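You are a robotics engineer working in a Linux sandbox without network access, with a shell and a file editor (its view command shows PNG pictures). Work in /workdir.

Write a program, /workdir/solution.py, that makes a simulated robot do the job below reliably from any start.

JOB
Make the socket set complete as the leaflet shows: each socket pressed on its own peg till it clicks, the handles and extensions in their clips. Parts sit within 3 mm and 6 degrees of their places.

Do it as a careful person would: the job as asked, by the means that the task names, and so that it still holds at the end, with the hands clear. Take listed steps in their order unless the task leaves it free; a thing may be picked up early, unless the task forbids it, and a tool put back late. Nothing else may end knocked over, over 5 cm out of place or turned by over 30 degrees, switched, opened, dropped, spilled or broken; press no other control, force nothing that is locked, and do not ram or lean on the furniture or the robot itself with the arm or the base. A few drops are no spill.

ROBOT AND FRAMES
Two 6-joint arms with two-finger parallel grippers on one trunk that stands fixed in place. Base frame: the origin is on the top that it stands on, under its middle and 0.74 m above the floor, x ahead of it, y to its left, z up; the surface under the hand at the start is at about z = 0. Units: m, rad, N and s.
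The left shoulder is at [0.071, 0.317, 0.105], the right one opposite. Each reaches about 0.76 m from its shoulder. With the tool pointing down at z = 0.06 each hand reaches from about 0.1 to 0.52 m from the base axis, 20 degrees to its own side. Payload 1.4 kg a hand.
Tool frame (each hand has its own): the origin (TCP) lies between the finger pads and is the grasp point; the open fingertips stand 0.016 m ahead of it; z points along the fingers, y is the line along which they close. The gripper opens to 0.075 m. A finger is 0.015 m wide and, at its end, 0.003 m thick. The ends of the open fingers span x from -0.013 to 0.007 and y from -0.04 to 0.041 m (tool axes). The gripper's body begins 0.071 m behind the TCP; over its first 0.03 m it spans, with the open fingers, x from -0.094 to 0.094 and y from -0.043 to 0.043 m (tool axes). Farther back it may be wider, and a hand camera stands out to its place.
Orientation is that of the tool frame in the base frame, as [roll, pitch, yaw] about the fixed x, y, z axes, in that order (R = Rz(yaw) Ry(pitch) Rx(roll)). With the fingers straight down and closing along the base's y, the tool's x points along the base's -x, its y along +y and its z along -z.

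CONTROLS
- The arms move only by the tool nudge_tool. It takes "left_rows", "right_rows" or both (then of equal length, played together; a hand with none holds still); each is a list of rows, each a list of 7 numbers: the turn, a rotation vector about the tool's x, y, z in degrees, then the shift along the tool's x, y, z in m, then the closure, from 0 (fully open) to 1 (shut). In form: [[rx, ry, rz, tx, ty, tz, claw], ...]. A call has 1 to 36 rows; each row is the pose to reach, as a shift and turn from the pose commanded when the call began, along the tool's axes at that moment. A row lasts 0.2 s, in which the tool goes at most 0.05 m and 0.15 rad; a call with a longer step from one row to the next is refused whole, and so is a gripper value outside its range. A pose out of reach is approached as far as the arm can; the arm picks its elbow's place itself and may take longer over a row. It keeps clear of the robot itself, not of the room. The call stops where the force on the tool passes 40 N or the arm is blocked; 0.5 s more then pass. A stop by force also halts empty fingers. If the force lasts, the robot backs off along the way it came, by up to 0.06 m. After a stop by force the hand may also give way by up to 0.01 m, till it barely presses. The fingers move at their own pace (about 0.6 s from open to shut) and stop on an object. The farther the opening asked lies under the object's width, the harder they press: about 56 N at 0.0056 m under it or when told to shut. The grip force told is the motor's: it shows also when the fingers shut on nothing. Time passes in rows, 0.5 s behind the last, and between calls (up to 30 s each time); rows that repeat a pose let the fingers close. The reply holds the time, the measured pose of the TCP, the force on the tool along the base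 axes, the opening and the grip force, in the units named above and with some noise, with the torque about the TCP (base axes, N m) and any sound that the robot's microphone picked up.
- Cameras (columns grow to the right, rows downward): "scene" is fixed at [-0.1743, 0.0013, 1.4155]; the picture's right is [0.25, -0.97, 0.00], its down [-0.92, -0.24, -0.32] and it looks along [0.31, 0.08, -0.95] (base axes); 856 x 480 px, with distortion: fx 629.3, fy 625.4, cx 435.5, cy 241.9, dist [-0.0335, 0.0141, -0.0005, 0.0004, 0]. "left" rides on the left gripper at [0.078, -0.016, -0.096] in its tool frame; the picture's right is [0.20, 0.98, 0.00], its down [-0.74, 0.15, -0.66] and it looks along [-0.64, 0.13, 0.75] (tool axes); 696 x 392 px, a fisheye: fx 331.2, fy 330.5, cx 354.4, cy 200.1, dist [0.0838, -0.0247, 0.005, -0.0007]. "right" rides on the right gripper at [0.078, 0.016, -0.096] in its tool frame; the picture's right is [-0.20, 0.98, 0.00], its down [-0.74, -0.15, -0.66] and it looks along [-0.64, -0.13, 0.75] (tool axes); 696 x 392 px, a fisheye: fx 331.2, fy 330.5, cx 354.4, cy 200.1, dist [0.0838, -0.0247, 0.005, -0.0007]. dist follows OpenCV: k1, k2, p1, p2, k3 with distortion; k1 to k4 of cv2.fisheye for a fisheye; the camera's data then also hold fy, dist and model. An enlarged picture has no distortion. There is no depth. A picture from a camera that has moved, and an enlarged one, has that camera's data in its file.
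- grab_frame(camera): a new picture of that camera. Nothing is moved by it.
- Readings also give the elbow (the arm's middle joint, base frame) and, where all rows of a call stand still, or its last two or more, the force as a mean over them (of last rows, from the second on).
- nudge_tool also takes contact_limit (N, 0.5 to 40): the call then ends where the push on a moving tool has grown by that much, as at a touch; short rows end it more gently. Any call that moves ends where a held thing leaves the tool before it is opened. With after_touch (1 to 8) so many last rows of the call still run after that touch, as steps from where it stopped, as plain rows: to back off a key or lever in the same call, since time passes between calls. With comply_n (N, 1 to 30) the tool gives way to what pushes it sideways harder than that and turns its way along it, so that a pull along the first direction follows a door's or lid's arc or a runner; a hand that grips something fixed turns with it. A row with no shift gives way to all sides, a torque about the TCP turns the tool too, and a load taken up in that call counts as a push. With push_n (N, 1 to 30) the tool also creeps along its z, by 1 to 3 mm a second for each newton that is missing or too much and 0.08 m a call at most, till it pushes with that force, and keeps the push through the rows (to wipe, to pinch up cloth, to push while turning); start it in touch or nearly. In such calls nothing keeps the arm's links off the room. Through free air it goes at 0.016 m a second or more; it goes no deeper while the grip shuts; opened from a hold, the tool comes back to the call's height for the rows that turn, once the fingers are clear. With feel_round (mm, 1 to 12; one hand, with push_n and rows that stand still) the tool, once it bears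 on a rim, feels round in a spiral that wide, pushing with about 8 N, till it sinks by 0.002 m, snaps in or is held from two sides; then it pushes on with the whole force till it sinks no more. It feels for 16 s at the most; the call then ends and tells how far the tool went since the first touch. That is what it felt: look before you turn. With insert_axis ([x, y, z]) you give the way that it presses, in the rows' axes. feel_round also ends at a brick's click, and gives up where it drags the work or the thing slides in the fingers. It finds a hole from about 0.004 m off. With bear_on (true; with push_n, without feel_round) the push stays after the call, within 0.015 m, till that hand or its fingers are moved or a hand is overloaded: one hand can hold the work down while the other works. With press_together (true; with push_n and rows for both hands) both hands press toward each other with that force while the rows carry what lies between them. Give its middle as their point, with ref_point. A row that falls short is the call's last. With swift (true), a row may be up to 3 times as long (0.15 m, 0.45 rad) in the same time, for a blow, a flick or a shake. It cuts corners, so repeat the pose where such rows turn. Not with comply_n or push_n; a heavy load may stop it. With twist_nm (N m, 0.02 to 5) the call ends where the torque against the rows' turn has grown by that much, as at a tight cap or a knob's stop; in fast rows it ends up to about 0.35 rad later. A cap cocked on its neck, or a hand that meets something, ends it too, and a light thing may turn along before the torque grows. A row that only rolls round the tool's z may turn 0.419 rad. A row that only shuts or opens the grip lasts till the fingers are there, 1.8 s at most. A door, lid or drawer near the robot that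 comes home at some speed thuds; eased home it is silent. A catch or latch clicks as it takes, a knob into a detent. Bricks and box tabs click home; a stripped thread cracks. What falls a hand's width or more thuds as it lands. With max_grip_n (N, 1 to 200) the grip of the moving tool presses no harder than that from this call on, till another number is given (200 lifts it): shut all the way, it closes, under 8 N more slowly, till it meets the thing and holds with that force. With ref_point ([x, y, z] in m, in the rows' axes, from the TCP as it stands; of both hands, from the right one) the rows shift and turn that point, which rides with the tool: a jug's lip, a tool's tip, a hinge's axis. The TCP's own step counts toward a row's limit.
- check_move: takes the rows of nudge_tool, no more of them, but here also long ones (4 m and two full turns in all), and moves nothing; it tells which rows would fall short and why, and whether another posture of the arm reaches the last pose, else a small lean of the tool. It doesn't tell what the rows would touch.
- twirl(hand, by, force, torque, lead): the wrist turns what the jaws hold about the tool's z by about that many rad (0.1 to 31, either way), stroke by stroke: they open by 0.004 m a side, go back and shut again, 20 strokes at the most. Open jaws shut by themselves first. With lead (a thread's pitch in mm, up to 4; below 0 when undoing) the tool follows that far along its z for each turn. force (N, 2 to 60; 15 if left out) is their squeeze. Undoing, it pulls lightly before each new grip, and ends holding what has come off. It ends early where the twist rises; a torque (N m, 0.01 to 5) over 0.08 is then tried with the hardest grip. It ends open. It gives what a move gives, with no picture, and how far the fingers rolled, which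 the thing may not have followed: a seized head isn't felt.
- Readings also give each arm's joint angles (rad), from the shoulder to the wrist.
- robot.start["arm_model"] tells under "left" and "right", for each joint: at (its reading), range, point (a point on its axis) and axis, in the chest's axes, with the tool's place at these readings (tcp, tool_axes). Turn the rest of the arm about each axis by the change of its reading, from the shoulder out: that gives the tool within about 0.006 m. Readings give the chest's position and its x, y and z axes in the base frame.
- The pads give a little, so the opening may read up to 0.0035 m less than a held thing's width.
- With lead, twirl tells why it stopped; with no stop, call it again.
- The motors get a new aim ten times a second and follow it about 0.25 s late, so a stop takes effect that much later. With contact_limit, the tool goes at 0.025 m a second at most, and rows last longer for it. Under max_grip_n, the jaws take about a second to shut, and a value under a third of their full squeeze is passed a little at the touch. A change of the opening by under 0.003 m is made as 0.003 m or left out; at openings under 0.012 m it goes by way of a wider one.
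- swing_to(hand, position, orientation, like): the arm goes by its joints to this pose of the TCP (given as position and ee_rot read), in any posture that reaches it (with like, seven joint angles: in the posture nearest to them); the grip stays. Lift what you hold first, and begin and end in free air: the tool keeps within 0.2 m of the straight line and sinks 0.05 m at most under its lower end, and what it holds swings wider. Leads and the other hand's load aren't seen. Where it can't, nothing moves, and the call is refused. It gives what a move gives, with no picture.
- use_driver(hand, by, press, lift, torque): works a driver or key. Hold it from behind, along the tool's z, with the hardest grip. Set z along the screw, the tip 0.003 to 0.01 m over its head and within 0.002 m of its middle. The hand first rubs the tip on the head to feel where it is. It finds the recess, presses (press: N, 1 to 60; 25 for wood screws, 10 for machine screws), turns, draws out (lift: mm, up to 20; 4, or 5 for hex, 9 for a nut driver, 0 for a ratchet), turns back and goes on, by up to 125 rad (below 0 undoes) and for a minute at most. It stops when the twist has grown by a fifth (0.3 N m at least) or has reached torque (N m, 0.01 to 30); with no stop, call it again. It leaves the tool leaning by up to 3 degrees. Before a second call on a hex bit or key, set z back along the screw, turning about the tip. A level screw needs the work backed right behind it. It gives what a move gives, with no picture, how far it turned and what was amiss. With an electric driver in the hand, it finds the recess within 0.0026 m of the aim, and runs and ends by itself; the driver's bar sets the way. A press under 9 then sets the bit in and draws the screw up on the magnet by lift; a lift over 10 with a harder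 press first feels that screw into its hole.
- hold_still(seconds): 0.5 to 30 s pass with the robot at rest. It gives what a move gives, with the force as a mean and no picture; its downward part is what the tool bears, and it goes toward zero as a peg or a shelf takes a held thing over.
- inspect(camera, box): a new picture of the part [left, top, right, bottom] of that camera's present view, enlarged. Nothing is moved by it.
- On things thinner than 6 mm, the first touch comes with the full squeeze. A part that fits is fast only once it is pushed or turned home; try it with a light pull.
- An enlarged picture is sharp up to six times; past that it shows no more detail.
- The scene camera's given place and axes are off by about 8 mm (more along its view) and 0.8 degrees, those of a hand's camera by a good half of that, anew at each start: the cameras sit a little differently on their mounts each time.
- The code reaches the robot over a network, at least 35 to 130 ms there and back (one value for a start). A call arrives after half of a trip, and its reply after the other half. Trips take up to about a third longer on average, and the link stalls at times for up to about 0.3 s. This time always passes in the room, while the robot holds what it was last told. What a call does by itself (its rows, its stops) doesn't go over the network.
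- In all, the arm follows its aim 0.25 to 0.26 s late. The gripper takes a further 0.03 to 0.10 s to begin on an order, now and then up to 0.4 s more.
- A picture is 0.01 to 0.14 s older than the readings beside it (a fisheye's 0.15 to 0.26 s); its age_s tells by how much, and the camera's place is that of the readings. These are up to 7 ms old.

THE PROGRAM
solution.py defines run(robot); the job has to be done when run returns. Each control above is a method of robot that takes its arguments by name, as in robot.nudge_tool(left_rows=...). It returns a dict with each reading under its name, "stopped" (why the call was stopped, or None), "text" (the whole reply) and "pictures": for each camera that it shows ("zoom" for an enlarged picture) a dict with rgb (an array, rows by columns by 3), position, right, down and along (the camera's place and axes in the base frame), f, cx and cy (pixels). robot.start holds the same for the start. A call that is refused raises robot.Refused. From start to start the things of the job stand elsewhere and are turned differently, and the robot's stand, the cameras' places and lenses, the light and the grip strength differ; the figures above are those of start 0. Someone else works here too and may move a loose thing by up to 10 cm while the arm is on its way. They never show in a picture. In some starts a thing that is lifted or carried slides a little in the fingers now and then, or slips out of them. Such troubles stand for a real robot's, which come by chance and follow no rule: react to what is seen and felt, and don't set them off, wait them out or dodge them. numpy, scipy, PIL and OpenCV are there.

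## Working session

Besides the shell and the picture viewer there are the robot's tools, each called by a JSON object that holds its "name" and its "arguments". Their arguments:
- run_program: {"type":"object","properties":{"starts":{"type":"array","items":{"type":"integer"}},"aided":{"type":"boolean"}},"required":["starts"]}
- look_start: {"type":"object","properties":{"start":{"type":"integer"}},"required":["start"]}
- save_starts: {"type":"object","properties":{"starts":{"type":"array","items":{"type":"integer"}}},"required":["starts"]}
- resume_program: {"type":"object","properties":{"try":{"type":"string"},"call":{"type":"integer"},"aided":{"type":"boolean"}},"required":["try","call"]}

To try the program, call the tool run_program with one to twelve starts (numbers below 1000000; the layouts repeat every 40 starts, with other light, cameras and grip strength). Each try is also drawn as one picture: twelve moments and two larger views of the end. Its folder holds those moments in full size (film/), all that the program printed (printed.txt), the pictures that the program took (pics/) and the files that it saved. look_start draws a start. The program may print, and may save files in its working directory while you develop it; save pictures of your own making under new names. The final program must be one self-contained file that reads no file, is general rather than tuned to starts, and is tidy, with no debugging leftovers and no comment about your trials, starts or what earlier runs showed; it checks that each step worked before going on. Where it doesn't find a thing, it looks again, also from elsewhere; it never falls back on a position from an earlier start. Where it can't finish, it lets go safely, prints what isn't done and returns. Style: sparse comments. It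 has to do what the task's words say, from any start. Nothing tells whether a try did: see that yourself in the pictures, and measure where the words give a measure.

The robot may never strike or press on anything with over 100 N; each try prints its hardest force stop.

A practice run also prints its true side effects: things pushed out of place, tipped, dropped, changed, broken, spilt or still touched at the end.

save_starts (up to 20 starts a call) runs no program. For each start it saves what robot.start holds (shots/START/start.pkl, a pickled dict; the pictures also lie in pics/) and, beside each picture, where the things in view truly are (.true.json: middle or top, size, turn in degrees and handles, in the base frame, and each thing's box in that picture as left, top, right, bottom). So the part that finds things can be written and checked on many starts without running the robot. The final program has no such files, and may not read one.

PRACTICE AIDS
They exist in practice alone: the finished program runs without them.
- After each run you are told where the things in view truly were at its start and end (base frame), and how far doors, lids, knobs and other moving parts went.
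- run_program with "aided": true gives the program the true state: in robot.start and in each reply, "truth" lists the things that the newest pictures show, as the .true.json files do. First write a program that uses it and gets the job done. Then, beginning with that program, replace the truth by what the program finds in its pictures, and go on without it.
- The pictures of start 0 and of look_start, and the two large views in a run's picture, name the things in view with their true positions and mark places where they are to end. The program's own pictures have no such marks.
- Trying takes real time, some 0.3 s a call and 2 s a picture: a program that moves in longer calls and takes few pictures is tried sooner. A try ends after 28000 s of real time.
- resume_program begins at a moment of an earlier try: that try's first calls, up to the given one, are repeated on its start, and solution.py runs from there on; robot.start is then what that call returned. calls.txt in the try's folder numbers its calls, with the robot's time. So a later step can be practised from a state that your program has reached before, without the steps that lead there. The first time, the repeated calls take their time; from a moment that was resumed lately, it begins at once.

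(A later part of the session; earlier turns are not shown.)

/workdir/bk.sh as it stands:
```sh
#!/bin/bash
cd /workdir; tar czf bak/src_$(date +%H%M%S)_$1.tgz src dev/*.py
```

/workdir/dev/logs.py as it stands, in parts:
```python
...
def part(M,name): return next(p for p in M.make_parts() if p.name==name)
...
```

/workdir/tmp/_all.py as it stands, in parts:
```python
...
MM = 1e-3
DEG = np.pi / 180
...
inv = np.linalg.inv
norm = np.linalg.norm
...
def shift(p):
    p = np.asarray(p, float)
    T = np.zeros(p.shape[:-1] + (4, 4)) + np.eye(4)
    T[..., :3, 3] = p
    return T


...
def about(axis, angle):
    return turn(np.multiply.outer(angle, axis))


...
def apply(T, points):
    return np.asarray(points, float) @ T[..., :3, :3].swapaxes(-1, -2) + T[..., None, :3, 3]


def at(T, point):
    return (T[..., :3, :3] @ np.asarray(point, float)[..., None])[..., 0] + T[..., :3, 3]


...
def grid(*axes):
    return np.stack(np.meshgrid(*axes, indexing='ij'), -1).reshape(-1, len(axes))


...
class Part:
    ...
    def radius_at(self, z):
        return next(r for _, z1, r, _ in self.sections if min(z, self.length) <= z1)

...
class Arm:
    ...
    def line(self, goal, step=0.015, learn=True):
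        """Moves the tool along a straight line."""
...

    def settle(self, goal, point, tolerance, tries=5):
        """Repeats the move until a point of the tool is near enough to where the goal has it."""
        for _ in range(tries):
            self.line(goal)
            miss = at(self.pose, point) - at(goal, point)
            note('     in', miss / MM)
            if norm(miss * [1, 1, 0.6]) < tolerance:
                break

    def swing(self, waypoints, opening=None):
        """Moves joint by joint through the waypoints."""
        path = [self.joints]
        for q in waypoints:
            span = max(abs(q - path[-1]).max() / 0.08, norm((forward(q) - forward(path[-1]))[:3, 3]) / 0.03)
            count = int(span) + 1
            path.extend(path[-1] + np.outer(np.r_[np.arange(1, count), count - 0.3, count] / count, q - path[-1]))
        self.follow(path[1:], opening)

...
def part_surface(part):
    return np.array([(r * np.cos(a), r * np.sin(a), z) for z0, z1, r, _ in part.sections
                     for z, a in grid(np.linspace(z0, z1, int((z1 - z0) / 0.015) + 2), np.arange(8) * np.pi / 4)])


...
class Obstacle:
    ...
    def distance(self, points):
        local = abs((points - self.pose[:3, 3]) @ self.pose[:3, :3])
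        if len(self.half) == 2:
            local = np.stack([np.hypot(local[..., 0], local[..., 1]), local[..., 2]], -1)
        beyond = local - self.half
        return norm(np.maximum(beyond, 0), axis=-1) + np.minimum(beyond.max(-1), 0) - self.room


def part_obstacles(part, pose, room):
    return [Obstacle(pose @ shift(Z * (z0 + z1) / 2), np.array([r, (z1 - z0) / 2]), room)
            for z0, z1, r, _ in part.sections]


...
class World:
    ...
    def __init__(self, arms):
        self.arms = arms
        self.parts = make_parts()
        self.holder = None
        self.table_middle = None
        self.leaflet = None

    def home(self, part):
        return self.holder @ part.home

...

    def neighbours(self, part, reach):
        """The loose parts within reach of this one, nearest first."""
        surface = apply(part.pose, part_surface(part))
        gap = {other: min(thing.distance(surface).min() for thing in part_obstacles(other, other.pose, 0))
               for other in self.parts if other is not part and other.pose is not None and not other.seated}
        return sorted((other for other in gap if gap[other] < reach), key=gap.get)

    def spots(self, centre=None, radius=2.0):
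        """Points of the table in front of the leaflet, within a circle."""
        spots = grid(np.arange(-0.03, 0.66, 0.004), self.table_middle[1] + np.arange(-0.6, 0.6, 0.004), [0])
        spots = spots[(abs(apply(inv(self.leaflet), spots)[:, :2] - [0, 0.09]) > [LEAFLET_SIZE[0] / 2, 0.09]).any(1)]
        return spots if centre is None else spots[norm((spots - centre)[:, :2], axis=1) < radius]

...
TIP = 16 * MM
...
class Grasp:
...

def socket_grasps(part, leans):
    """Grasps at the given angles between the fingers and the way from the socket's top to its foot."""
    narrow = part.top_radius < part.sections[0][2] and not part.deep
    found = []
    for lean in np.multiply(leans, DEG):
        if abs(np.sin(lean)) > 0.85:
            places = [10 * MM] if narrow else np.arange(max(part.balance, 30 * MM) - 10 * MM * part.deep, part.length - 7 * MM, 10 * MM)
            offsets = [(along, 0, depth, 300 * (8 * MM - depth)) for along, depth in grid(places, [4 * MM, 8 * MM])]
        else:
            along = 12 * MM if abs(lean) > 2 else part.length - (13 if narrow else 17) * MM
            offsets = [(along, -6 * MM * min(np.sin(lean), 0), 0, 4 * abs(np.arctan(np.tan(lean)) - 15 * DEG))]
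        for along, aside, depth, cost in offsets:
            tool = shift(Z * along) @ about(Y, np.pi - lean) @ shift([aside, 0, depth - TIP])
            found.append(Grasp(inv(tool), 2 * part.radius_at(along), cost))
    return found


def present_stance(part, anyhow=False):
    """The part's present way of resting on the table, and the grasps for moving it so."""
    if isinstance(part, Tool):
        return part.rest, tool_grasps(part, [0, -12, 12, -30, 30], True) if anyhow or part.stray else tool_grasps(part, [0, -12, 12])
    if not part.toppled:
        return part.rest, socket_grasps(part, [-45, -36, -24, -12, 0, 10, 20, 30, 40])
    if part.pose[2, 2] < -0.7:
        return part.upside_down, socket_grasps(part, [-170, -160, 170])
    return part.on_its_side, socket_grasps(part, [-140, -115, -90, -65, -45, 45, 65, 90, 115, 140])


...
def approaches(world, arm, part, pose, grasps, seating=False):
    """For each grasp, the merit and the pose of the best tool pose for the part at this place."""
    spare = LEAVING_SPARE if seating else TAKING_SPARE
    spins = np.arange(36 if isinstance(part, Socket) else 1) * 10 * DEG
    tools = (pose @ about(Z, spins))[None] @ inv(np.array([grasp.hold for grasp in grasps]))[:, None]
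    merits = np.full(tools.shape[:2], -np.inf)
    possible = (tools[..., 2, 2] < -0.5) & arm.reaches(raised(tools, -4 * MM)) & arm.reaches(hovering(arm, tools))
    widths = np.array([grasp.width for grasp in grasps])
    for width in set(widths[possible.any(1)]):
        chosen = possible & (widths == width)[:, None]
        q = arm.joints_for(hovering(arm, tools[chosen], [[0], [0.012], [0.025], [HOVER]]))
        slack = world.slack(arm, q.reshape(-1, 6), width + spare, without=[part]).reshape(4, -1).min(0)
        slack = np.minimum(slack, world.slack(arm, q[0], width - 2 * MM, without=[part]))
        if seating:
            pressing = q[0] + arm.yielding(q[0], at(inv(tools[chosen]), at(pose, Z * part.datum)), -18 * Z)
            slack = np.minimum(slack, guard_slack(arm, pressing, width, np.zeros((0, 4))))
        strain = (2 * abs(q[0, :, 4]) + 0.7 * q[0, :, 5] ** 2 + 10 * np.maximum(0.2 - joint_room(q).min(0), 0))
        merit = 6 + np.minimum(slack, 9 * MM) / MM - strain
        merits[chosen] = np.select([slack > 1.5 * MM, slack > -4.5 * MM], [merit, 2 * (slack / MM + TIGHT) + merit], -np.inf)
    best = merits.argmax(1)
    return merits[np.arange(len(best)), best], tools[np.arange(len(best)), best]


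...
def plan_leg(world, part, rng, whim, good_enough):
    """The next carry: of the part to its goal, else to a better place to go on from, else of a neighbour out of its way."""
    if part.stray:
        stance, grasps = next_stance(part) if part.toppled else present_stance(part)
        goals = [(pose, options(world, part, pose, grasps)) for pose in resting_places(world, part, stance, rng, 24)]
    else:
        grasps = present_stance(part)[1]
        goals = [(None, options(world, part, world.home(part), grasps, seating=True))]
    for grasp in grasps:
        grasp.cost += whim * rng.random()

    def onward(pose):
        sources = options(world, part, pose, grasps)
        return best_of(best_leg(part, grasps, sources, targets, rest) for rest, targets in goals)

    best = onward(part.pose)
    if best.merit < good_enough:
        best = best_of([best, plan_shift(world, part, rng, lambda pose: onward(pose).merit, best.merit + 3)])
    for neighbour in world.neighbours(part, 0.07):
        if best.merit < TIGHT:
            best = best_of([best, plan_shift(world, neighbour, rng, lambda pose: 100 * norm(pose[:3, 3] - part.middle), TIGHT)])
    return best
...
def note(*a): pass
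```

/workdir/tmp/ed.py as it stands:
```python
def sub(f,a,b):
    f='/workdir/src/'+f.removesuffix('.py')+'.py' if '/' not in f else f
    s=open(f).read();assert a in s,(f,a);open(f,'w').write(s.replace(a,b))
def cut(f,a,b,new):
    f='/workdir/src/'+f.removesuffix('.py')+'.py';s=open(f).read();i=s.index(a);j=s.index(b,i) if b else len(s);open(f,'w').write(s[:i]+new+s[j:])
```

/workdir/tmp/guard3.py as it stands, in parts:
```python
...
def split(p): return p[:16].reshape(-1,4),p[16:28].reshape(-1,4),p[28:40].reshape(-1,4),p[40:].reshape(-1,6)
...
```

```bash
cd /workdir && cat src/f_zstray.py src/b_model.py dev/dbg.py dev/x1.py dev/x3.py dev/smoke.py
```

```text
# ---------------------------------------------------------------- a dropped part, in any pose

SHEEN = 35


def scenery(world, without):
    """The known things as (colour, points of a convex piece): first what lies flat, then what stands up."""
    holder = world.holder
    flat = [('table', piece) for piece in tiles(world.table, *TABLE, [0])]
    flat += [('rim', piece) for piece in tiles(holder, -HOLDER_HALF, HOLDER_HALF, [0, RIM_TOP])]
    flat += [('plate', piece) for piece in tiles(holder, RIM_WIDTH - HOLDER_HALF, HOLDER_HALF - RIM_WIDTH, [RIM_TOP])]
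    flat += [(None, piece) for lean in (0, LEAFLET_LEAN)
             for piece in tiles(world.leaflet @ about(X, lean), LEAFLET_SIZE * [-0.51, 0], LEAFLET_SIZE * [0.51, 0.7], [0])]
    flat += [('bar' if colour == 'steel' else colour, apply(holder, grid([u0 * MM, u1 * MM], np.array([v - width / 2, v + width / 2]) * MM, [PLATE])))
             for u0, u1, v, width, colour in PRINTED_BARS]
    flat += [('bar', apply(holder @ shift(np.r_[PRINTED_DISC[:2], 0] * MM), cylinder(PRINTED_DISC[2] * MM, [PLATE])))]
    flat += [(None, apply(shift(arm.base[:3, 3] * [1, 1, 0]), grid([-0.048, 0.048], [-0.113, 0.113], [0]))) for arm in world.arms]
    standing = [(None, column + cylinder(0.058, [0, 0.1])) for column in world.columns]
    for part in world.parts:
        home = world.home(part)
        if isinstance(part, Socket):
            ring = max(part.top_radius, 11 * MM) + 0.7 * MM
            flat += [('steel', apply(home, grid([-9 * MM, 9 * MM], -ring - np.array([4, 13]) * MM, [0]))),
                     (part.colour, apply(home, cylinder(ring + 1.5 * MM, [0]))), ('plate', apply(home, cylinder(ring - 1.5 * MM, [0])))]
            standing += [(part.colour, apply(home, cylinder(PEG_RADIUS, [0, PEG_TOP - PLATE])))] * (not part.seated)
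        else:
            standing += [('clip', apply(holder, middle + half * grid(*[[-1, 1]] * 3))) for middle, half in part.mounts]
        if part is not without and part.pose is not None:
            standing += part_solids(part, part.pose)
    return flat, standing


def account_for(view, flat, standing):
    """Notes for each pixel how far off the nearest known thing is, and how well the known things explain its colour."""
    names = [None, *SHADES]
    labels = np.zeros(view.codes.shape, np.uint8)
    view.depth = np.full(view.codes.shape, 9, np.float32)
    distances = [norm(points.mean(0) - view.eye) for _, points in standing]
    for distance, (colour, points) in [(9, piece) for piece in flat] + sorted(zip(distances, standing), key=lambda item: -item[0]):
        for polygon in outlines(view, [points]):
            cv2.fillConvexPoly(labels, polygon, names.index('metal' if colour == 'steel' else colour))
            cv2.fillConvexPoly(view.depth, polygon, distance)
    view.explained = np.zeros(view.codes.shape, np.float32)
    for label in np.unique(labels):
        near = cv2.dilate(np.uint8(labels == label), np.ones((5, 5), np.uint8))
        view.explained = np.fmax(view.explained, near * (likeness(names[label], SHEEN)[view.codes] if label else 1))
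    view.explained = cv2.morphologyEx(view.explained, cv2.MORPH_CLOSE, np.ones((3, 3), np.uint8))


def skin(part):
    """Samples of the side that faces x and of both ends, as points, normals, areas and colours."""
    samples = []
    for z0, z1, r, colour in part.sections:
        count = int((z1 - z0) / (part.length / 14 + 3 * MM)) + 1
        for point in on_side([-70, -36, 0, 36, 70], r, z0 + (np.arange(count) + 0.5) * (z1 - z0) / count):
            samples.append((point, point * [1, 1, 0] / r, 0.63 * r * (z1 - z0) / count, 'metal' if (z0, colour) == (0, 'black') else colour or 'steel'))
    for way, z, (_, _, r, colour) in ((-1, 0, part.sections[0]), (1, part.length, part.sections[-1])):
        samples += [(point, way * Z, 0.5 * r * r, colour or 'steel') for point in on_side(range(0, 360, 60), 0.75 * r, [z])]
    return [np.array(column) for column in zip(*samples)]


def evidence(part, poses, views):
    """How much that is otherwise unexplained the part accounts for at each pose, and how much of it is seen there."""
    points, normals, areas, colours = skin(part)
    total, seen = np.zeros((2, len(poses)))
    middles = at(poses, Z * part.length / 2)
    for view in views:
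        near = nearness(view, middles) * view.inside(view.project(middles), -60)
        k = np.flatnonzero(near)
        eyes = ((view.eye - middles[k])[:, None] @ poses[k, :3, :3])[:, 0]
        frames = poses[k] @ about(Z, np.arctan2(eyes[:, 1], eyes[:, 0]))
        places, outward = apply(frames, points), normals @ frames[:, :3, :3].swapaxes(1, 2)
        distance = norm(view.eye - places, axis=-1)
        sight = (view.eye - places) / distance[..., None]
        facing = (sight * outward).sum(-1)
        x, y = np.moveaxis(np.clip(view.project(places) + 0.5, 0, view.size - 1).astype(int), -1, 0)
        codes, like = view.codes[y, x], np.zeros(x.shape)
        for colour in set(colours):
            like[:, colours == colour] = likeness('metal' if colour == 'steel' else colour, SHEEN)[codes[:, colours == colour]]
        # Steel mirrors its surroundings, except where it mirrors the sky.
        sure = np.where(colours == 'steel', np.clip(2 * (2 * facing * outward[..., 2] - sight[..., 2]) + 0.5, 0, 1), 1)
        weight = near[k, None] * np.maximum(facing, 0) * areas * (codes >= 0) * (distance < view.depth[y, x])
        total[k] += np.nansum(weight * (like * (1 - view.explained[y, x]) - sure * (0.5 * (1 - like) + 0.1 * (colours == 'steel'))), 1)
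        seen[k] += weight.sum(1)
    return total, seen


def grounded(world, part, poses):
    """The poses, moved to rest on the table, or to lie at most a little above the holder's plate."""
    heights, radii = np.array([(z, r) for z0, z1, r, _ in part.sections for z in (z0, z1)]).T
    rings = apply(poses, np.outer(heights, Z))
    outside = (abs(apply(inv(world.holder), rings)[..., :2]) - HOLDER_HALF).max(-1)
    gap = (rings[..., 2] - radii * norm(poses[:, None, :2, 2], axis=-1) - PLATE * (outside < 0)).min(1)
    return raised(poses, np.clip(gap, 0, 0.05 * (outside.min(1) < 0)) - gap)


def refine(world, part, poses, views, rng, spreads, free=1.0):
    """Breeds the best pose from the given ones."""
    centre = shift(Z * part.length / 2)
    for spread in spreads:
        best = poses[np.argsort(-evidence(part, poses, views)[0])[:int(8 + 15000 * spread)]]
        middles = np.repeat(best, 12, 0) @ centre
        moves = rng.normal(0, spread, (len(middles), 6)) * free * np.repeat([1, 2 / part.length], 3)
        middles[:, :3, :3] = turn(moves[:, 3:])[:, :3, :3] @ middles[:, :3, :3]
        poses = np.vstack([best, grounded(world, part, shift(moves[:, :3]) @ middles @ inv(centre))])
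    return poses[evidence(part, poses, views)[0].argmax()]


def seek(world, part, views, spots, rng):
    """The likeliest pose of the part above the spots, as (score, pose)."""
    things = scenery(world, part)
    points = (spots[:, None] + np.outer([0.012, 0.024, 0.036, 0.048, 0.06], Z)).reshape(-1, 3)
    strange, count = np.zeros((2, len(points)))
    for view in views:
        account_for(view, *things)
        x, y = np.clip(view.project(points) + 0.5, 0, view.size - 1).astype(int).T
        like = np.max([likeness(colour, SHEEN)[view.codes] for colour in ('metal', part.key[3])], 0)
        weight = nearness(view, points) * (view.codes[y, x] >= 0) * (norm(points - view.eye, axis=1) < view.depth[y, x])
        strange += weight * cv2.blur(np.nan_to_num(like) * (1 - view.explained), (7, 7))[y, x]
        count += weight
    seeds = points[rng.choice(np.argsort(-strange / (count + 1))[:300], 9000)]
    yaw, pitch, along = rng.uniform([-np.pi, -1, 0.15], [np.pi, 1, 0.85], (len(seeds), 3)).T
    pitch = np.pi / 2 + pitch * (np.pi / 2 if isinstance(part, Socket) else 0.4)
    poses = shift(seeds) @ about(Z, yaw) @ about(Y, pitch) @ shift(-np.outer(along, Z * part.length))
    centre = shift(Z * part.length / 2)
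    pose = refine(world, part, grounded(world, part, poses), views, rng, np.geomspace(6 * MM, 1.5 * MM, 7))
    turns = np.array([0 * X, 2 * X, X, -X, Y, -Y][:6 if isinstance(part, Socket) else 2]) * np.pi / 2
    poses = np.array([refine(world, part, start[None], views, rng, np.geomspace(3 * MM, 0.5 * MM, 10))
                      for start in grounded(world, part, pose @ centre @ turn(turns) @ inv(centre))])
    odds = np.where(poses[:, 2, 2] < -0.7, 0.8, 1)
    if isinstance(part, Tool):
        slides, slopes = grid(np.arange(-20, 21, 2) * MM, np.arange(-12, 13, 2) * DEG).T
        in_clips = world.home(part) @ part.sloped(slopes) @ shift(np.outer(slides, Z))
        poses, odds = np.vstack([poses, in_clips]), np.r_[odds, np.full(len(in_clips), 1.28)]
    total, seen = evidence(part, poses, views)
    best = (total * odds).argmax()
    note('  seek', part.name, (100 * total / (seen + part.length * part.radius))[[best, *range(len(turns))]], at(poses[best], centre[:3, 3]) / MM, poses[best, :3, 2])
    return total[best] / (seen[best] + part.length * part.radius), poses[best]


def rests_as_usual(part, pose):
    difference = pose - part.rest
    return abs(difference[2, 2]) < 0.15 and at(difference, Z * part.length / 2)[2] < 6 * MM


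def stray_pose(part, pose):
    """The pose of a part that is not resting as usual, with x upward. A socket on the bare table takes the stance that fits."""
    middle = at(pose, Z * part.length / 2)
    place = shift(middle * [1, 1, 0]) @ about(Z, np.arctan2(pose[1, 2], pose[0, 2]))
    if isinstance(part, Socket) and rests_as_usual(part, pose):
        return place @ part.upside_down
    if isinstance(part, Socket) and -0.4 < pose[2, 2] < 0 and middle[2] < part.radius + 3 * MM:
        return place @ shift(-X * part.length / 2) @ part.on_its_side
    return pose @ about(Z, np.arctan2(pose[2, 1], pose[2, 0]))


# ---------------------------------------------------------------- the set

COLOURS = dict(red=(190, 45, 40), orange=(215, 120, 40), yellow=(210, 180, 60), green=(55, 140, 70),
               teal=(55, 160, 155), blue=(45, 90, 175), purple=(115, 70, 155), pink=(205, 130, 155),
               brown=(115, 72, 45), white=(205, 208, 205), black=(28, 28, 28), grey=(115, 122, 128),
               plate=(62, 65, 66), steel=(165, 172, 178), rim=(35, 65, 115), table=(135, 95, 85))
# How the parts' surfaces look, from deep shade to full light.
SHADES = dict(red=[(42, 2, 1), (115, 8, 3), (205, 55, 45)], orange=[(72, 32, 1), (160, 72, 3), (220, 120, 40)],
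              yellow=[(62, 46, 1), (155, 120, 4), (210, 180, 65)], green=[(8, 42, 17), (20, 100, 40), (55, 145, 70)],
              teal=[(10, 42, 42), (24, 100, 100), (55, 165, 160)], blue=[(4, 20, 48), (10, 48, 112), (45, 92, 180)],
              purple=[(32, 15, 36), (68, 34, 78), (115, 70, 155)], pink=[(88, 45, 58), (160, 86, 112), (210, 135, 160)],
              brown=[(30, 13, 3), (72, 33, 9), (100, 55, 22)], white=[(96, 91, 88), (150, 146, 142), (225, 225, 222)],
              grey=[(42, 42, 44), (70, 71, 75), (108, 113, 118)], black=[(2, 2, 2), (19, 13, 12), (40, 39, 39)],
              plate=[(28, 29, 30), (42, 43, 44), (50, 52, 53)], rim=[(12, 25, 55), (45, 80, 140)], table=[(60, 34, 27), (125, 75, 63), (165, 120, 110)],
              bar=[(120, 122, 125), (175, 178, 180)], clip=[(35, 36, 38), (80, 83, 87)], drive=[(18, 18, 18), (70, 70, 70)],
              steel=[(92, 94, 98), (150, 155, 160), (255, 255, 255)],
              metal=[(14, 15, 16), (60, 65, 70), (140, 145, 150), (255, 255, 255)],
              red_grip=[(55, 3, 2), (150, 15, 10), (205, 60, 52), (180, 72, 64), (135, 42, 37), (105, 22, 21)],
              yellow_grip=[(80, 60, 2), (165, 130, 5), (218, 182, 65), (200, 175, 110), (150, 122, 48)])
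HOLDER_HALF = np.array([185, 112]) * MM
PLATE = 12 * MM
RIM_TOP, RIM_WIDTH = 16 * MM, 3.7 * MM
PEG_RADIUS = 6 * MM
PEG_TOP = 25 * MM
TALLEST = 80 * MM
LEAFLET_SIZE = np.array([0.42, 0.297])
LEAFLET_LEAN = 60 * DEG
LYING = about(Y, np.pi / 2) @ about(Z, np.pi)


@dataclass(eq=False)
class Part:
    """A solid of revolution about its own z axis, as (from, to, radius, colour) sections."""
    name: str
    sections: list
    home: np.ndarray
    pose: np.ndarray = None
    seated: bool = False
    stray: bool = False  # not resting on the table in its ordinary way
    roll: float = 0.0  # about its axis, which only matters for the ratchet
    last_seen: np.ndarray = None

    @property
    def length(self):
        return self.sections[-1][1]

    @property
    def radius(self):
        return max(section[2] for section in self.sections)

    @property
    def weights(self):
        return np.array([(z1 - z0) * np.pi * r * r * (1.5e4 if 'grip' in str(colour) else 5e4) for z0, z1, r, colour in self.sections])

    @property
    def weight(self):
        return self.weights.sum()

    @property
    def balance(self):
        return np.average([(z0 + z1) / 2 for z0, z1, *_ in self.sections], weights=self.weights)

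    def radius_at(self, z):
        return next(r for _, z1, r, _ in self.sections if min(z, self.length) <= z1)

    @property
    def middle(self):
        return at(self.pose, Z * self.length / 2)

    @property
    def toppled(self):
        return self.pose[2, 2] < 0.7 if isinstance(self, Socket) else self.roll != 0

    def lose(self):
        self.last_seen, self.pose, self.seated, self.roll = self.middle, None, False, 0.0


class Socket(Part):
    def __init__(self, colour, size, u, v, deep=False):
        height = 66 if deep else 42 if size >= 24 else 38
        top = 0.665 * size + 1
        foot = min(max(top, 11), 15)
        body = 'black' if deep else 'steel'
        sections = [(0, 20, foot, body), (20, height - 14, top, body),
                    (height - 14, height - 2.8, top + 0.12, colour), (height - 2.8, height, top, body)]
        super().__init__(f'{"deep " if deep else ""}{colour} socket', [(a * MM, b * MM, r * MM, c) for a, b, r, c in sections],
                         shift([u * MM, v * MM, PLATE]))
        self.colour, self.deep, self.top_radius = colour, deep, top * MM
        self.key = self.sections[2]
        self.stances = [np.eye(4), shift(Z * self.radius) @ LYING, shift(Z * self.length) @ about(X, np.pi)]
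        self.rest, self.on_its_side, self.upside_down = self.stances
        self.datum, self.clearance = 0.0, 17 * MM
        self.mounts = [(self.home[:3, 3], np.array([PEG_RADIUS, PEG_TOP - PLATE]))]


class Tool(Part):
    """Borders are where its leading colour ends, as (direction, corners of the profile)."""

    def __init__(self, name, sections, home, pitch, clips, grips, borders):
        super().__init__(name, [(a * MM, b * MM, r * MM, c) for a, b, r, c in sections], shift(np.r_[home, 30.5] * MM) @ LYING)
        self.clips, self.grips = np.array(clips) * MM, np.array(grips) * MM
        self.borders = [(way, np.array(corners) * MM) for way, corners in borders]
        self.datum, self.clearance = self.clips.mean(), 14 * MM
        self.key = self.sections[self.sections[0][3] == 'steel']
        self.rest = shift(Z * self.sections[0][2]) @ about(Y, pitch * DEG) @ LYING
        self.stances = [self.rest]
        self.mounts = [(at(self.home, Z * z) - Z * 7.5 * MM, np.array([4 * MM, self.radius_at(z) + 4.7 * MM, 12 * MM])) for z in self.clips]
        self.mounts += [(at(self.home, Z * z) - Z * 10.5 * MM, np.array([1.5, 8, 8]) * MM) for z in (-3.3 * MM, self.length + 3.3 * MM)]

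    def sloped(self, slopes):
        """Motions that raise one end of the tool while it still bears on the other end's clip."""
        pivots = shift(np.outer(np.where(slopes > 0, *self.clips), Z))
        return pivots @ about(Y, slopes) @ inv(pivots)


class Ratchet(Tool):
    """Its drive square stands up from the head."""
    drive, drive_width = np.array([17, 0, 212]) * MM, 12.7 * MM


def make_parts():
    """All parts in the leaflet's order, with their homes in the holder's frame."""
    back_row = zip(('red', 'orange', 'yellow', 'green', 'teal', 'blue', 'purple', 'pink'),
                   (32, 30, 27, 24, 22, 19, 17, 15), (-150.6, -96.75, -46.15, 0.45, 43.7, 83.7, 120.3, 154.4))
    front_row = zip(('brown', 'white', 'black', 'grey', 'red', 'yellow', 'green', 'blue'),
                    (14, 13, 12, 10, 21, 19, 17, 13), (np.arange(8) - 3.5) * 43.33)
    return ([Socket(colour, size, u, 78) for colour, size, u in back_row]
            + [Socket(colour, size, u, 14, deep=u > 0) for colour, size, u in front_row]
            + [Tool('short extension', [(0, 20, 11, 'steel'), (20, 76, 8, 'steel'), (76, 90, 6.4, 'steel')],
                    (78.9, -38), 3.0, (27.5, 61), (42, 44, 46), [(-1, [(0, 10.5)]), (1, [(90, 6.4)])]),
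               Ratchet('ratchet handle', [(0, 98, 12.7, 'red_grip'), (98, 194, 7.5, 'steel'), (194, 230, 18, None)],
                       (-170.3, -38), 0.7, (30, 170), (122,), [(1, [(93, 11.8), (98.3, 8)])]),
               Tool('spinner handle', [(0, 80, 13, 'yellow_grip'), (80, 146, 8, 'steel'), (146, 160, 6.4, 'steel')],
                    (7.8, -84), 0.0, (25, 124.5), (62,), [(1, [(77, 13), (84, 8)])]),
               Tool('long extension', [(0, 20, 11, 'steel'), (20, 146, 8, 'steel'), (146, 160, 6.4, 'steel')],
                    (-168.2, -84), 1.7, (35, 125), (54, 64, 94, 106), [(-1, [(0, 10.5)]), (1, [(160, 6.4)])])])


import pickle,time,traceback,os,re
LOG=[];SHOW=False;NOTES=open('notes.txt','w');CALLS=[0]
def note(*a,show=False):
    s=' '.join(x if isinstance(x,str) else str(np.round(np.asarray(x,float),2 if np.ndim(x)==0 else 1).tolist()) for x in a)
    NOTES.write(f'{CALLS[0]} {s}\n');NOTES.flush()
    if show: print(s)
class Counted:
    def __init__(s,r): s._r=r
    def __getattr__(s,k):
        v=getattr(s._r,k)
        if k in('start','Refused'): return v
        def f(**kw):
            CALLS[0]+=1
            if CALLS[0]>1500: raise KeyboardInterrupt('call cap')
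            r=v(**kw)
            t=r['text'];heard=[l for l in t.split('\n') if not re.match('(left_|right_|time|chest|truth|\\s*$)',l) and 'stops so far' not in l and 'joints allow' not in l]
            if 'truth' in r: TRUTH[:]=r['truth']
            if heard and k not in('grab_frame','inspect'): note('    TEXT',k,' | '.join(heard)[:600])
            return r
        return f
_look=Arm.look
def _l(self,box=None):
    v=_look(self,box);flush()
    LOG.append(dict(call=CALLS[0],hand=self.hand,png=cv2.imencode('.png',v.rgb)[1],lens=v.lens,pose=v.pose,tool=v.tool,joints=v.joints,gain=v.gain,opening=v.opening,
        truth=list(TRUTH),held=self.held and self.held.name,hold=self.hold,zoom=box is not None,holder=JOB[0].world.holder if JOB else None,parts={p.name:(p.pose,p.seated) for p in JOB[0].world.parts} if JOB else None))
    return v
Arm.look=_l
JOB=[];TRUTH=[];MOVES=[]
_send=Arm.send
def _s(self,aims,opening=None):
    a0,q0=self.aim.copy(),self.joints
    try: _send(self,aims,opening)
    finally: MOVES.append(dict(call=CALLS[0],hand=self.hand,a0=a0,q0=q0,a=self.aim.copy(),q=self.joints,F=self.reading('ft_force'),M=self.reading('ft_torque'),held=self.held and self.held.name,hold=self.hold,base=self.read_base,edges=self.edges.copy(),sag=self.sag(self.joints)))
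Arm.send=_s
def checkpoint(job,name):
    r=job.robot;job.robot=None
    st=dict(arms=[{k:v for k,v in a.__dict__.items() if k not in('robot','reply','lens','held')}|dict(lens=dict(a.lens.__dict__,rgb=None),held=a.held and a.held.name) for a in job.arms],
        world={k:v for k,v in job.world.__dict__.items() if k not in('arms','parts')},parts={p.name:(p.pose,p.seated) for p in job.world.parts},calls=CALLS[0])
    job.robot=r;pickle.dump(st,open(f'ck_{CALLS[0]}.pkl','wb'));note('CHECKPOINT',name,str(CALLS[0]))
def restore(robot,path):
    st=pickle.load(open(path,'rb'));job=Job.__new__(Job);job.robot=robot;job.arms=[];job.rng=np.random.default_rng(1);job.views=[]
    for d in st['arms']:
        a=Arm.__new__(Arm);a.__dict__.update(d);l=View.__new__(View);l.__dict__.update(d['lens']);a.lens=l;a.aim_known=False;a.__dict__.setdefault('edges',np.array([-Arm.FRICTION,Arm.FRICTION]));a.robot=robot;a.reply=robot.start;job.arms.append(a)
    job.world=World(job.arms);job.world.__dict__.update(st['world']);CALLS[0]=st['calls']
    for p in job.world.parts:
        p.pose,p.seated=st['parts'][p.name]
        for a in job.arms:
            if a.held==p.name: a.held=p
    JOB[:]=[job];return job
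def flush():
    with open('log.pkl','ab') as f:
        while LOG: pickle.dump([LOG.pop(0)],f)
def save():
    import resource;flush();pickle.dump(MOVES,open('moves.pkl','wb'));note('RSS',resource.getrusage(0).ru_maxrss/1e3)

def true_of(part):
    return next((t for t in TRUTH if t['name'] in(part.name,part.name.replace(' socket','-banded socket'))),None)
def compare(job,part,pose):
    t=true_of(part);H=next((t for t in TRUTH if 'holder' in t['name']),None)
    if H: compare.H=shift(np.array(H['centre'])*[1,1,0])@about(Z,H['yaw']*DEG)
    c=Z*part.length/2;mine=at(inv(job.world.holder)@pose,c)-at(part.home,c)
    if t and hasattr(compare,'H'): note('   VS est',mine/MM,'true',(at(inv(compare.H),t['centre'])-at(part.home,c))/MM,'tilt',t['tilt'],'yaw',t['yaw'])
    else: note('   VS est',mine/MM)
def state(job,arm,tag):
    part=arm.held;T=inv(job.world.holder)@arm.pose@arm.hold
    note('   '+tag,(T-part.home)[:3,3]/MM,T[2,2]/DEG,T[1,2]/DEG)
_run=run;_init=Job.__init__
def _i(self,robot): _init(self,robot);JOB[:]=[self]
Job.__init__=_i
def run(robot):
    t=time.time()
    try: _run(Counted(robot))
    except BaseException: print(traceback.format_exc()[-420:])
    save();print('real',round(time.time()-t),'calls',CALLS[0])
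def drop(self,arm):
    part=arm.held;w=self.world;rng=self.rng2;self.drops.remove(part)
    if rng.random()<.55:
        for _ in range(40):
            goal=shift(np.r_[rng.normal(0,[.04,.07]),rng.uniform(0,.05)])@arm.pose
            m=at(inv(w.holder)@goal@arm.hold,Z*part.length/2)
            if (abs(m[:2])<HOLDER_HALF).all() and arm.reaches(goal) and w.slack(arm,arm.joints_for(goal)[None],arm.width+.012)[0]>.012:
                self.travel(arm,arm.joints_for(goal));break
    part.pose=arm.pose@arm.hold;arm.held=None;arm.set_opening(arm.width+12*MM);part.lose()
    raise Trouble('INJECTED')
_ss,_st,_i2=Job.seat_socket,Job.seat_tool,Job.__init__
Job.seat_socket=lambda self,arm: drop(self,arm) if arm.held in self.drops else _ss(self,arm)
Job.seat_tool=lambda self,arm: drop(self,arm) if arm.held in self.drops else _st(self,arm)
def _j(self,robot):
    _i2(self,robot);self.rng2=np.random.default_rng(int(abs(robot.start['left_position'][1])*1e4)+7)
    self.drops=[self.world.parts[self.rng2.integers(a,b)] for a,b in((0,8),(8,12),(12,16),(16,20))]
Job.__init__=_j
"""Runs the logic on a kinematic mock, with made-up vision and random faults."""
import sys,collections;sys.path[:0]=['/workdir/dev']
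from data import *
M=load('\nimport traceback\nNOTES=[]\ndef note(*a): NOTES.append(a)\ndef compare(*a): pass\ndef state(*a): pass\ndef checkpoint(*a): pass');from _all import *
n=int(sys.argv[1]);fault=float(sys.argv[2]);rng=np.random.default_rng(n);r=Robot(M,n);job=Job(r);w=job.world;t=time.time()
TRUE={p.name:true_pose(M,p,np.eye(4),r.truth) for p in w.parts}
for i,(k,v) in enumerate(TRUE.items()):
    if v is None: TRUE[k]=shift([-.06+.025*i,r.holder()[1,3]+.53*(-1)**i,0])
keep=sys.argv[3].split(',') if len(sys.argv)>3 else None
M.search_holder=lambda *a:r.holder();M.search_leaflet=lambda v,H:H@shift(Y*.16);M.white_balance=lambda *a:np.ones(3,np.float32)
M.fit_edges=lambda view,e,start,*a,**k:Fit(start,np.eye(6)*1e6,500,.8 if rng.random()>fault else .2)
Arm.calibrate=lambda s,q,c,i:s.sightings.append((q,c,i))
def loc(part,views,spots,*a,**k): return (.8,TRUE[part.name])
def sk(world,part,views,spots,g):
    T=shift(part.last_seen*[1,1,0]) if part.last_seen is not None else shift(TRUE[part.name][:3,3]*[1,1,0])
    if rng.random()<fault: return .1,T
    if rng.random()<.6: return .5,TRUE[part.name]
    return .5,T@about(Z,rng.uniform(0,6))@shift(Z*.014)@part.stances[rng.integers(len(part.stances))]
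M.seek=sk;M.refine=lambda w,p,poses,*a,**k:poses[0];M.evidence=lambda *a:(np.array([.5]),np.array([1.]));M.shaft_slope=lambda *a:0 if rng.random()>fault else .1
M.drive_roll=lambda *a:0.0 if rng.random()>.4 else rng.choice([-1,1])*1.745
M.locate=loc;M.polish=lambda part,pose,*a,**k:(.8 if rng.random()>fault else .1,pose);M.slide_along=lambda p,pose,v:(.5,pose)
M.agreement=lambda part,poses,*a,**k:.8-abs(np.arange(len(poses))-len(poses)//2)*.01
pick=Job.pick
def _p(s,part,leg):
    r.grip[leg.arm.hand]=0;r.want=leg.grasp.width-.001;pick(s,part,leg)
Job.pick=_p;nud=r.nudge_tool
def _n(**k):
    h='left' if 'left_rows' in k else 'right';a=job.arms[h=='right'];c=k[h+'_rows'][-1][6]
    if c==1 and not a.held and r.width[h]>.01: r.grip[h]=r.want
    if c<1: r.grip[h]=0
    o=nud(**k);a.reply=o
    if a.held and isinstance(a.held,Socket) and norm(at(a.pose,a.hold[:3,3])-w.home(a.held)[:3,3])<.06 and (a.pose@a.hold)[2,3]<PLATE-.002 and rng.random()>fault: o['text']='heard: snap'
    if rng.random()<fault/8 and w.leaflet is not None and all(p.pose is not None for p in w.parts): o['stopped']='force';r.cmd={h:r.T(h) for h in r.cmd}
    if a.held and rng.random()<fault/10: r.grip[h]=0;o[h+'_gripper_width']=0;r.cmd={h:r.T(h) for h in r.cmd}
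    return o
r.nudge_tool=_n
_sq=Job.square_up
def _q(s,R):
    r.want=.0115;_sq(s,R)
Job.square_up=_q
if keep:
    sv=Job.survey
    def _s(s):
        sv(s)
        if len(sys.argv)>4: R=w.parts[17];R.roll=np.float64(sys.argv[4])*DEG;R.stray=R.toppled
        for p in w.parts:
            if not any(p.name.startswith(k) for k in keep): p.pose,p.seated=w.home(p),True
    Job.survey=_s
M.Job=lambda robot:job
if hasattr(M,'run'): M.run(r)
else: job.complete();job.withdraw()
print('left',[p.name for p in w.parts if not p.seated],'calls',r.calls,round(time.time()-t),'s',collections.Counter(' '.join(str(x)[:38] for x in a[:2]) for a in M.NOTES if a[0] in('TROUBLE','TOUR','NO WAY')),[a[1][-300:] for a in M.NOTES if a[0]=='PERSIST'])
import os
if os.environ.get('V'): print('; '.join(' '.join(str(np.round(x,1)) if not isinstance(x,str) else x[:25] for x in a) for a in M.NOTES if a[0] in('LEG','TROUBLE','NO WAY','  check')))
```

```bash
cd /workdir && ./bk.sh pre056; ls runs | tail -30; cat tmp/ed.py; cat > tmp/miss.py <<'E'
import glob,re,ast,numpy as np,sys
rows=[]
for f in sorted(glob.glob('runs/05[2-5]*/**/notes.txt',recursive=True)):
    L=open(f).read().split('\n');ph=None;k=0
    for i,l in enumerate(L):
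        w=l.split()
        if len(w)<2: continue
        if w[1]=='spot': ph='pick';k=0;name=l
        elif w[1]=='width': ph=None
        elif w[1]=='in' and ph:
            m=np.array(ast.literal_eval(l[l.index('['):]));rows.append((k,*m,f.split('/')[1],w[0]));k+=1
A=np.array([r[:4] for r in rows],float)
for k in range(5):
    a=A[A[:,0]==k][:,1:]
    print(k,len(a),np.percentile(a[:,2],[1,50,95,99,100]).round(1),np.percentile(np.linalg.norm(a,axis=1),[50,95,99,100]).round(1))
for r in rows:
    if r[3]>3 and np.linalg.norm(r[1:4])>5: print(r[0],np.round(r[1:4],1),r[4:])
E
python tmp/miss.py
```

```text
050_start13
050_start56
050_start59
051_start13
051_start56
051_start59
052_start102
052_start48
052_start63
052_start64
052_start65
052_start82
053_start109
053_start66
053_start68
053_start70
053_start71
053_start72
054_start113
054_start74
054_start75
054_start77
054_start78
054_start79
055_start103
055_start117
055_start119
055_start122
055_start124
055_start149
def sub(f,a,b):
    f='/workdir/src/'+f.removesuffix('.py')+'.py' if '/' not in f else f
    s=open(f).read();assert a in s,(f,a);open(f,'w').write(s.replace(a,b))
def cut(f,a,b,new):
    f='/workdir/src/'+f.removesuffix('.py')+'.py';s=open(f).read();i=s.index(a);j=s.index(b,i) if b else len(s);open(f,'w').write(s[:i]+new+s[j:])
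0 652 [-6.9 -0.   2.7  7.3 18.1] [ 1.5  5.1 10.  19.5]
1 245 [-5.  -0.2  2.6  9.  17.7] [ 1.4  6.2 15.2 19.3]
2 76 [-4.7 -0.1  6.8 10.2 16.6] [ 1.9  9.3 17.  18.9]
3 15 [-3.1 -0.5  1.5  2.1  2.3] [1.8 2.9 3.2 3.3]
4 1 [-3. -3. -3. -3. -3.] [3.1 3.1 3.1 3.1]
1 [1.4 3.6 4.3] ('052_start102', '423')
0 [-2.5  0.7  5.5] ('052_start102', '441')
1 [4.3 5.3 4.1] ('052_start63', '457')
0 [0.1 3.6 7.4] ('052_start63', '605')
0 [ 0.6 -1.7  6.8] ('052_start63', '642')
0 [-1.2 -3.5  3.4] ('052_start64', '372')
0 [-3.5  3.5  7.2] ('055_start103', '655')
1 [-3.2  3.7  7. ] ('055_start103', '656')
2 [-3.2  3.3  6.9] ('055_start103', '657')
0 [-3.8  1.3  7.5] ('055_start103', '685')
1 [-3.7  1.7  7.2] ('055_start103', '686')
2 [-3.5  1.7  6.8] ('055_start103', '687')
0 [-4.1  2.7  8.8] ('055_start103', '715')
1 [-4.1  2.8  8.4] ('055_start103', '716')
2 [-3.7  3.5  7.9] ('055_start103', '717')
0 [-1.4  3.6  5. ] ('055_start103', '758')
1 [-1.3  3.1  5.1] ('055_start103', '759')
2 [-1.3  3.4  4.8] ('055_start103', '760')
0 [-2.8  6.6 18.1] ('055_start103', '802')
1 [-4.   6.7 17.7] ('055_start103', '803')
2 [-4.9  7.7 16.6] ('055_start103', '804')
0 [-5.6  7.  10.4] ('055_start103', '811')
1 [-6.   8.3  9.5] ('055_start103', '812')
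2 [-7.   9.9  8. ] ('055_start103', '813')
0 [ 0.1  7.8 17. ] ('055_start103', '823')
1 [ 0.5  8.  16.6] ('055_start103', '824')
0 [-12.6   4.5   7.9] ('055_start103', '831')
1 [-14.    6.1   5.3] ('055_start103', '832')
2 [-14.    6.8   5.2] ('055_start103', '833')
2 [4.8 4.9 3.7] ('055_start103', '842')
0 [0.2 1.7 5.6] ('055_start124', '833')
```

```bash
cd /workdir && cat > tmp/e1.py <<'E'
import sys;sys.path.insert(0,'tmp')
from ed import *
# settle: tells of a blocked hand
cut('e_arm','    def settle(','    def swing(','''    def settle(self, goal, point, tolerance, tries=5):
        """Repeats the move until a point of the tool is near enough to where the goal has it; False if something bears it up."""
        edges = self.edges.copy()
        for _ in range(tries):
            self.line(goal)
            miss = at(self.pose, point) - at(goal, point)
            note('     in', miss / MM)
            if norm(miss * [1, 1, 0.6]) < tolerance:
                break
        blocked = miss[2] > 3.5 * MM and norm(miss) > 5.5 * MM
        self.edges = edges if blocked else self.edges
        return not blocked

''')
# world
sub('f_world',"""        self.leaflet = None

""","""        self.leaflet = None
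        self.failed_grasps = []

""")
cut('f_world','    def neighbours(','    def spots(','''    def neighbours(self, part, pose, reach):
        """The loose parts within reach of this one at the given pose, nearest first."""
        points = apply(pose, np.vstack([part_surface(part), part_surface(part) * Z]))
        gap = {other: min(thing.distance(points).min() for thing in part_obstacles(other, other.pose, 0))
               for other in self.parts if other is not part and other.pose is not None and not other.seated}
        return sorted((other for other in gap if gap[other] < reach), key=gap.get)

''')
# grasps
cut('g_plan','def socket_grasps(','def present_stance(','''def socket_grasps(part, leans, anywhere=False):
    """Grasps at the given angles between the fingers and the way from the socket's top to its foot."""
    narrow = part.top_radius < part.sections[0][2] and not part.deep
    found = []
    for lean in np.multiply(leans, DEG):
        if abs(np.sin(lean)) > 0.85 and anywhere:
            places = [z for z in np.arange(5 * MM, part.length - 3 * MM, 5 * MM) if part.radius_at(z - 6 * MM) < part.radius_at(z) + 1.5 * MM]
            offsets = [(along, 0, depth, 300 * (8 * MM - depth) + 150 * abs(along - part.balance)) for along, depth in grid(places, [4 * MM, 8 * MM])]
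        elif abs(np.sin(lean)) > 0.85:
            places = [10 * MM] if narrow else np.arange(max(part.balance, 30 * MM) - 10 * MM * part.deep, part.length - 7 * MM, 10 * MM)
            offsets = [(along, 0, depth, 300 * (8 * MM - depth)) for along, depth in grid(places, [4 * MM, 8 * MM])]
        else:
            along = 12 * MM if abs(lean) > 2 else part.length - (13 if narrow else 17) * MM
            offsets = [(along, -6 * MM * min(np.sin(lean), 0), 0, 4 * abs(np.arctan(np.tan(lean)) - 15 * DEG))]
        for along, aside, depth, cost in offsets:
            tool = shift(Z * along) @ about(Y, np.pi - lean) @ shift([aside, 0, depth - TIP])
            found.append(Grasp(inv(tool), 2 * part.radius_at(along), cost))
    return found


''')
sub('g_plan','socket_grasps(part, [-140, -115, -90, -65, -45, 45, 65, 90, 115, 140])','socket_grasps(part, [-140, -115, -90, -65, -45, 45, 65, 90, 115, 140], anyhow)')
sub('g_plan',"""    best = merits.argmax(1)
""","""    for failed in world.failed_grasps:
        merits -= 12 * (norm(at(tools, Z * TIP) - at(failed, Z * TIP), axis=-1) < 7 * MM) * (abs(tools[..., :3, 1] @ failed[:3, 1]) > 0.9)
    best = merits.argmax(1)
""")
sub('g_plan','world.neighbours(part, 0.07)','world.neighbours(part, part.pose, 0.07)')
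E
python tmp/e1.py; grep -n "settle(" src/*.py
```

```text
src/e_arm.py:192:    def settle(self, goal, point, tolerance, tries=5):
src/i_job.py:40:        arm.settle(hovering(arm, part.pose @ grip, 10 * MM), Z * TIP, 2 * MM, 3)
src/i_job.py:42:            arm.settle(part.pose @ grip, Z * TIP, 2 * MM, 2)
src/i_job.py:97:        arm.settle(raised(goal, arm.held.clearance), datum, 1.2 * MM, 6)
src/i_job.py:173:        arm.settle(raised(goal, 16 * MM), Z * TIP, 1.2 * MM)
src/i_job.py:220:        arm.settle(raised(goal, 8 * MM), Z * TIP, 3 * MM, 2)
```

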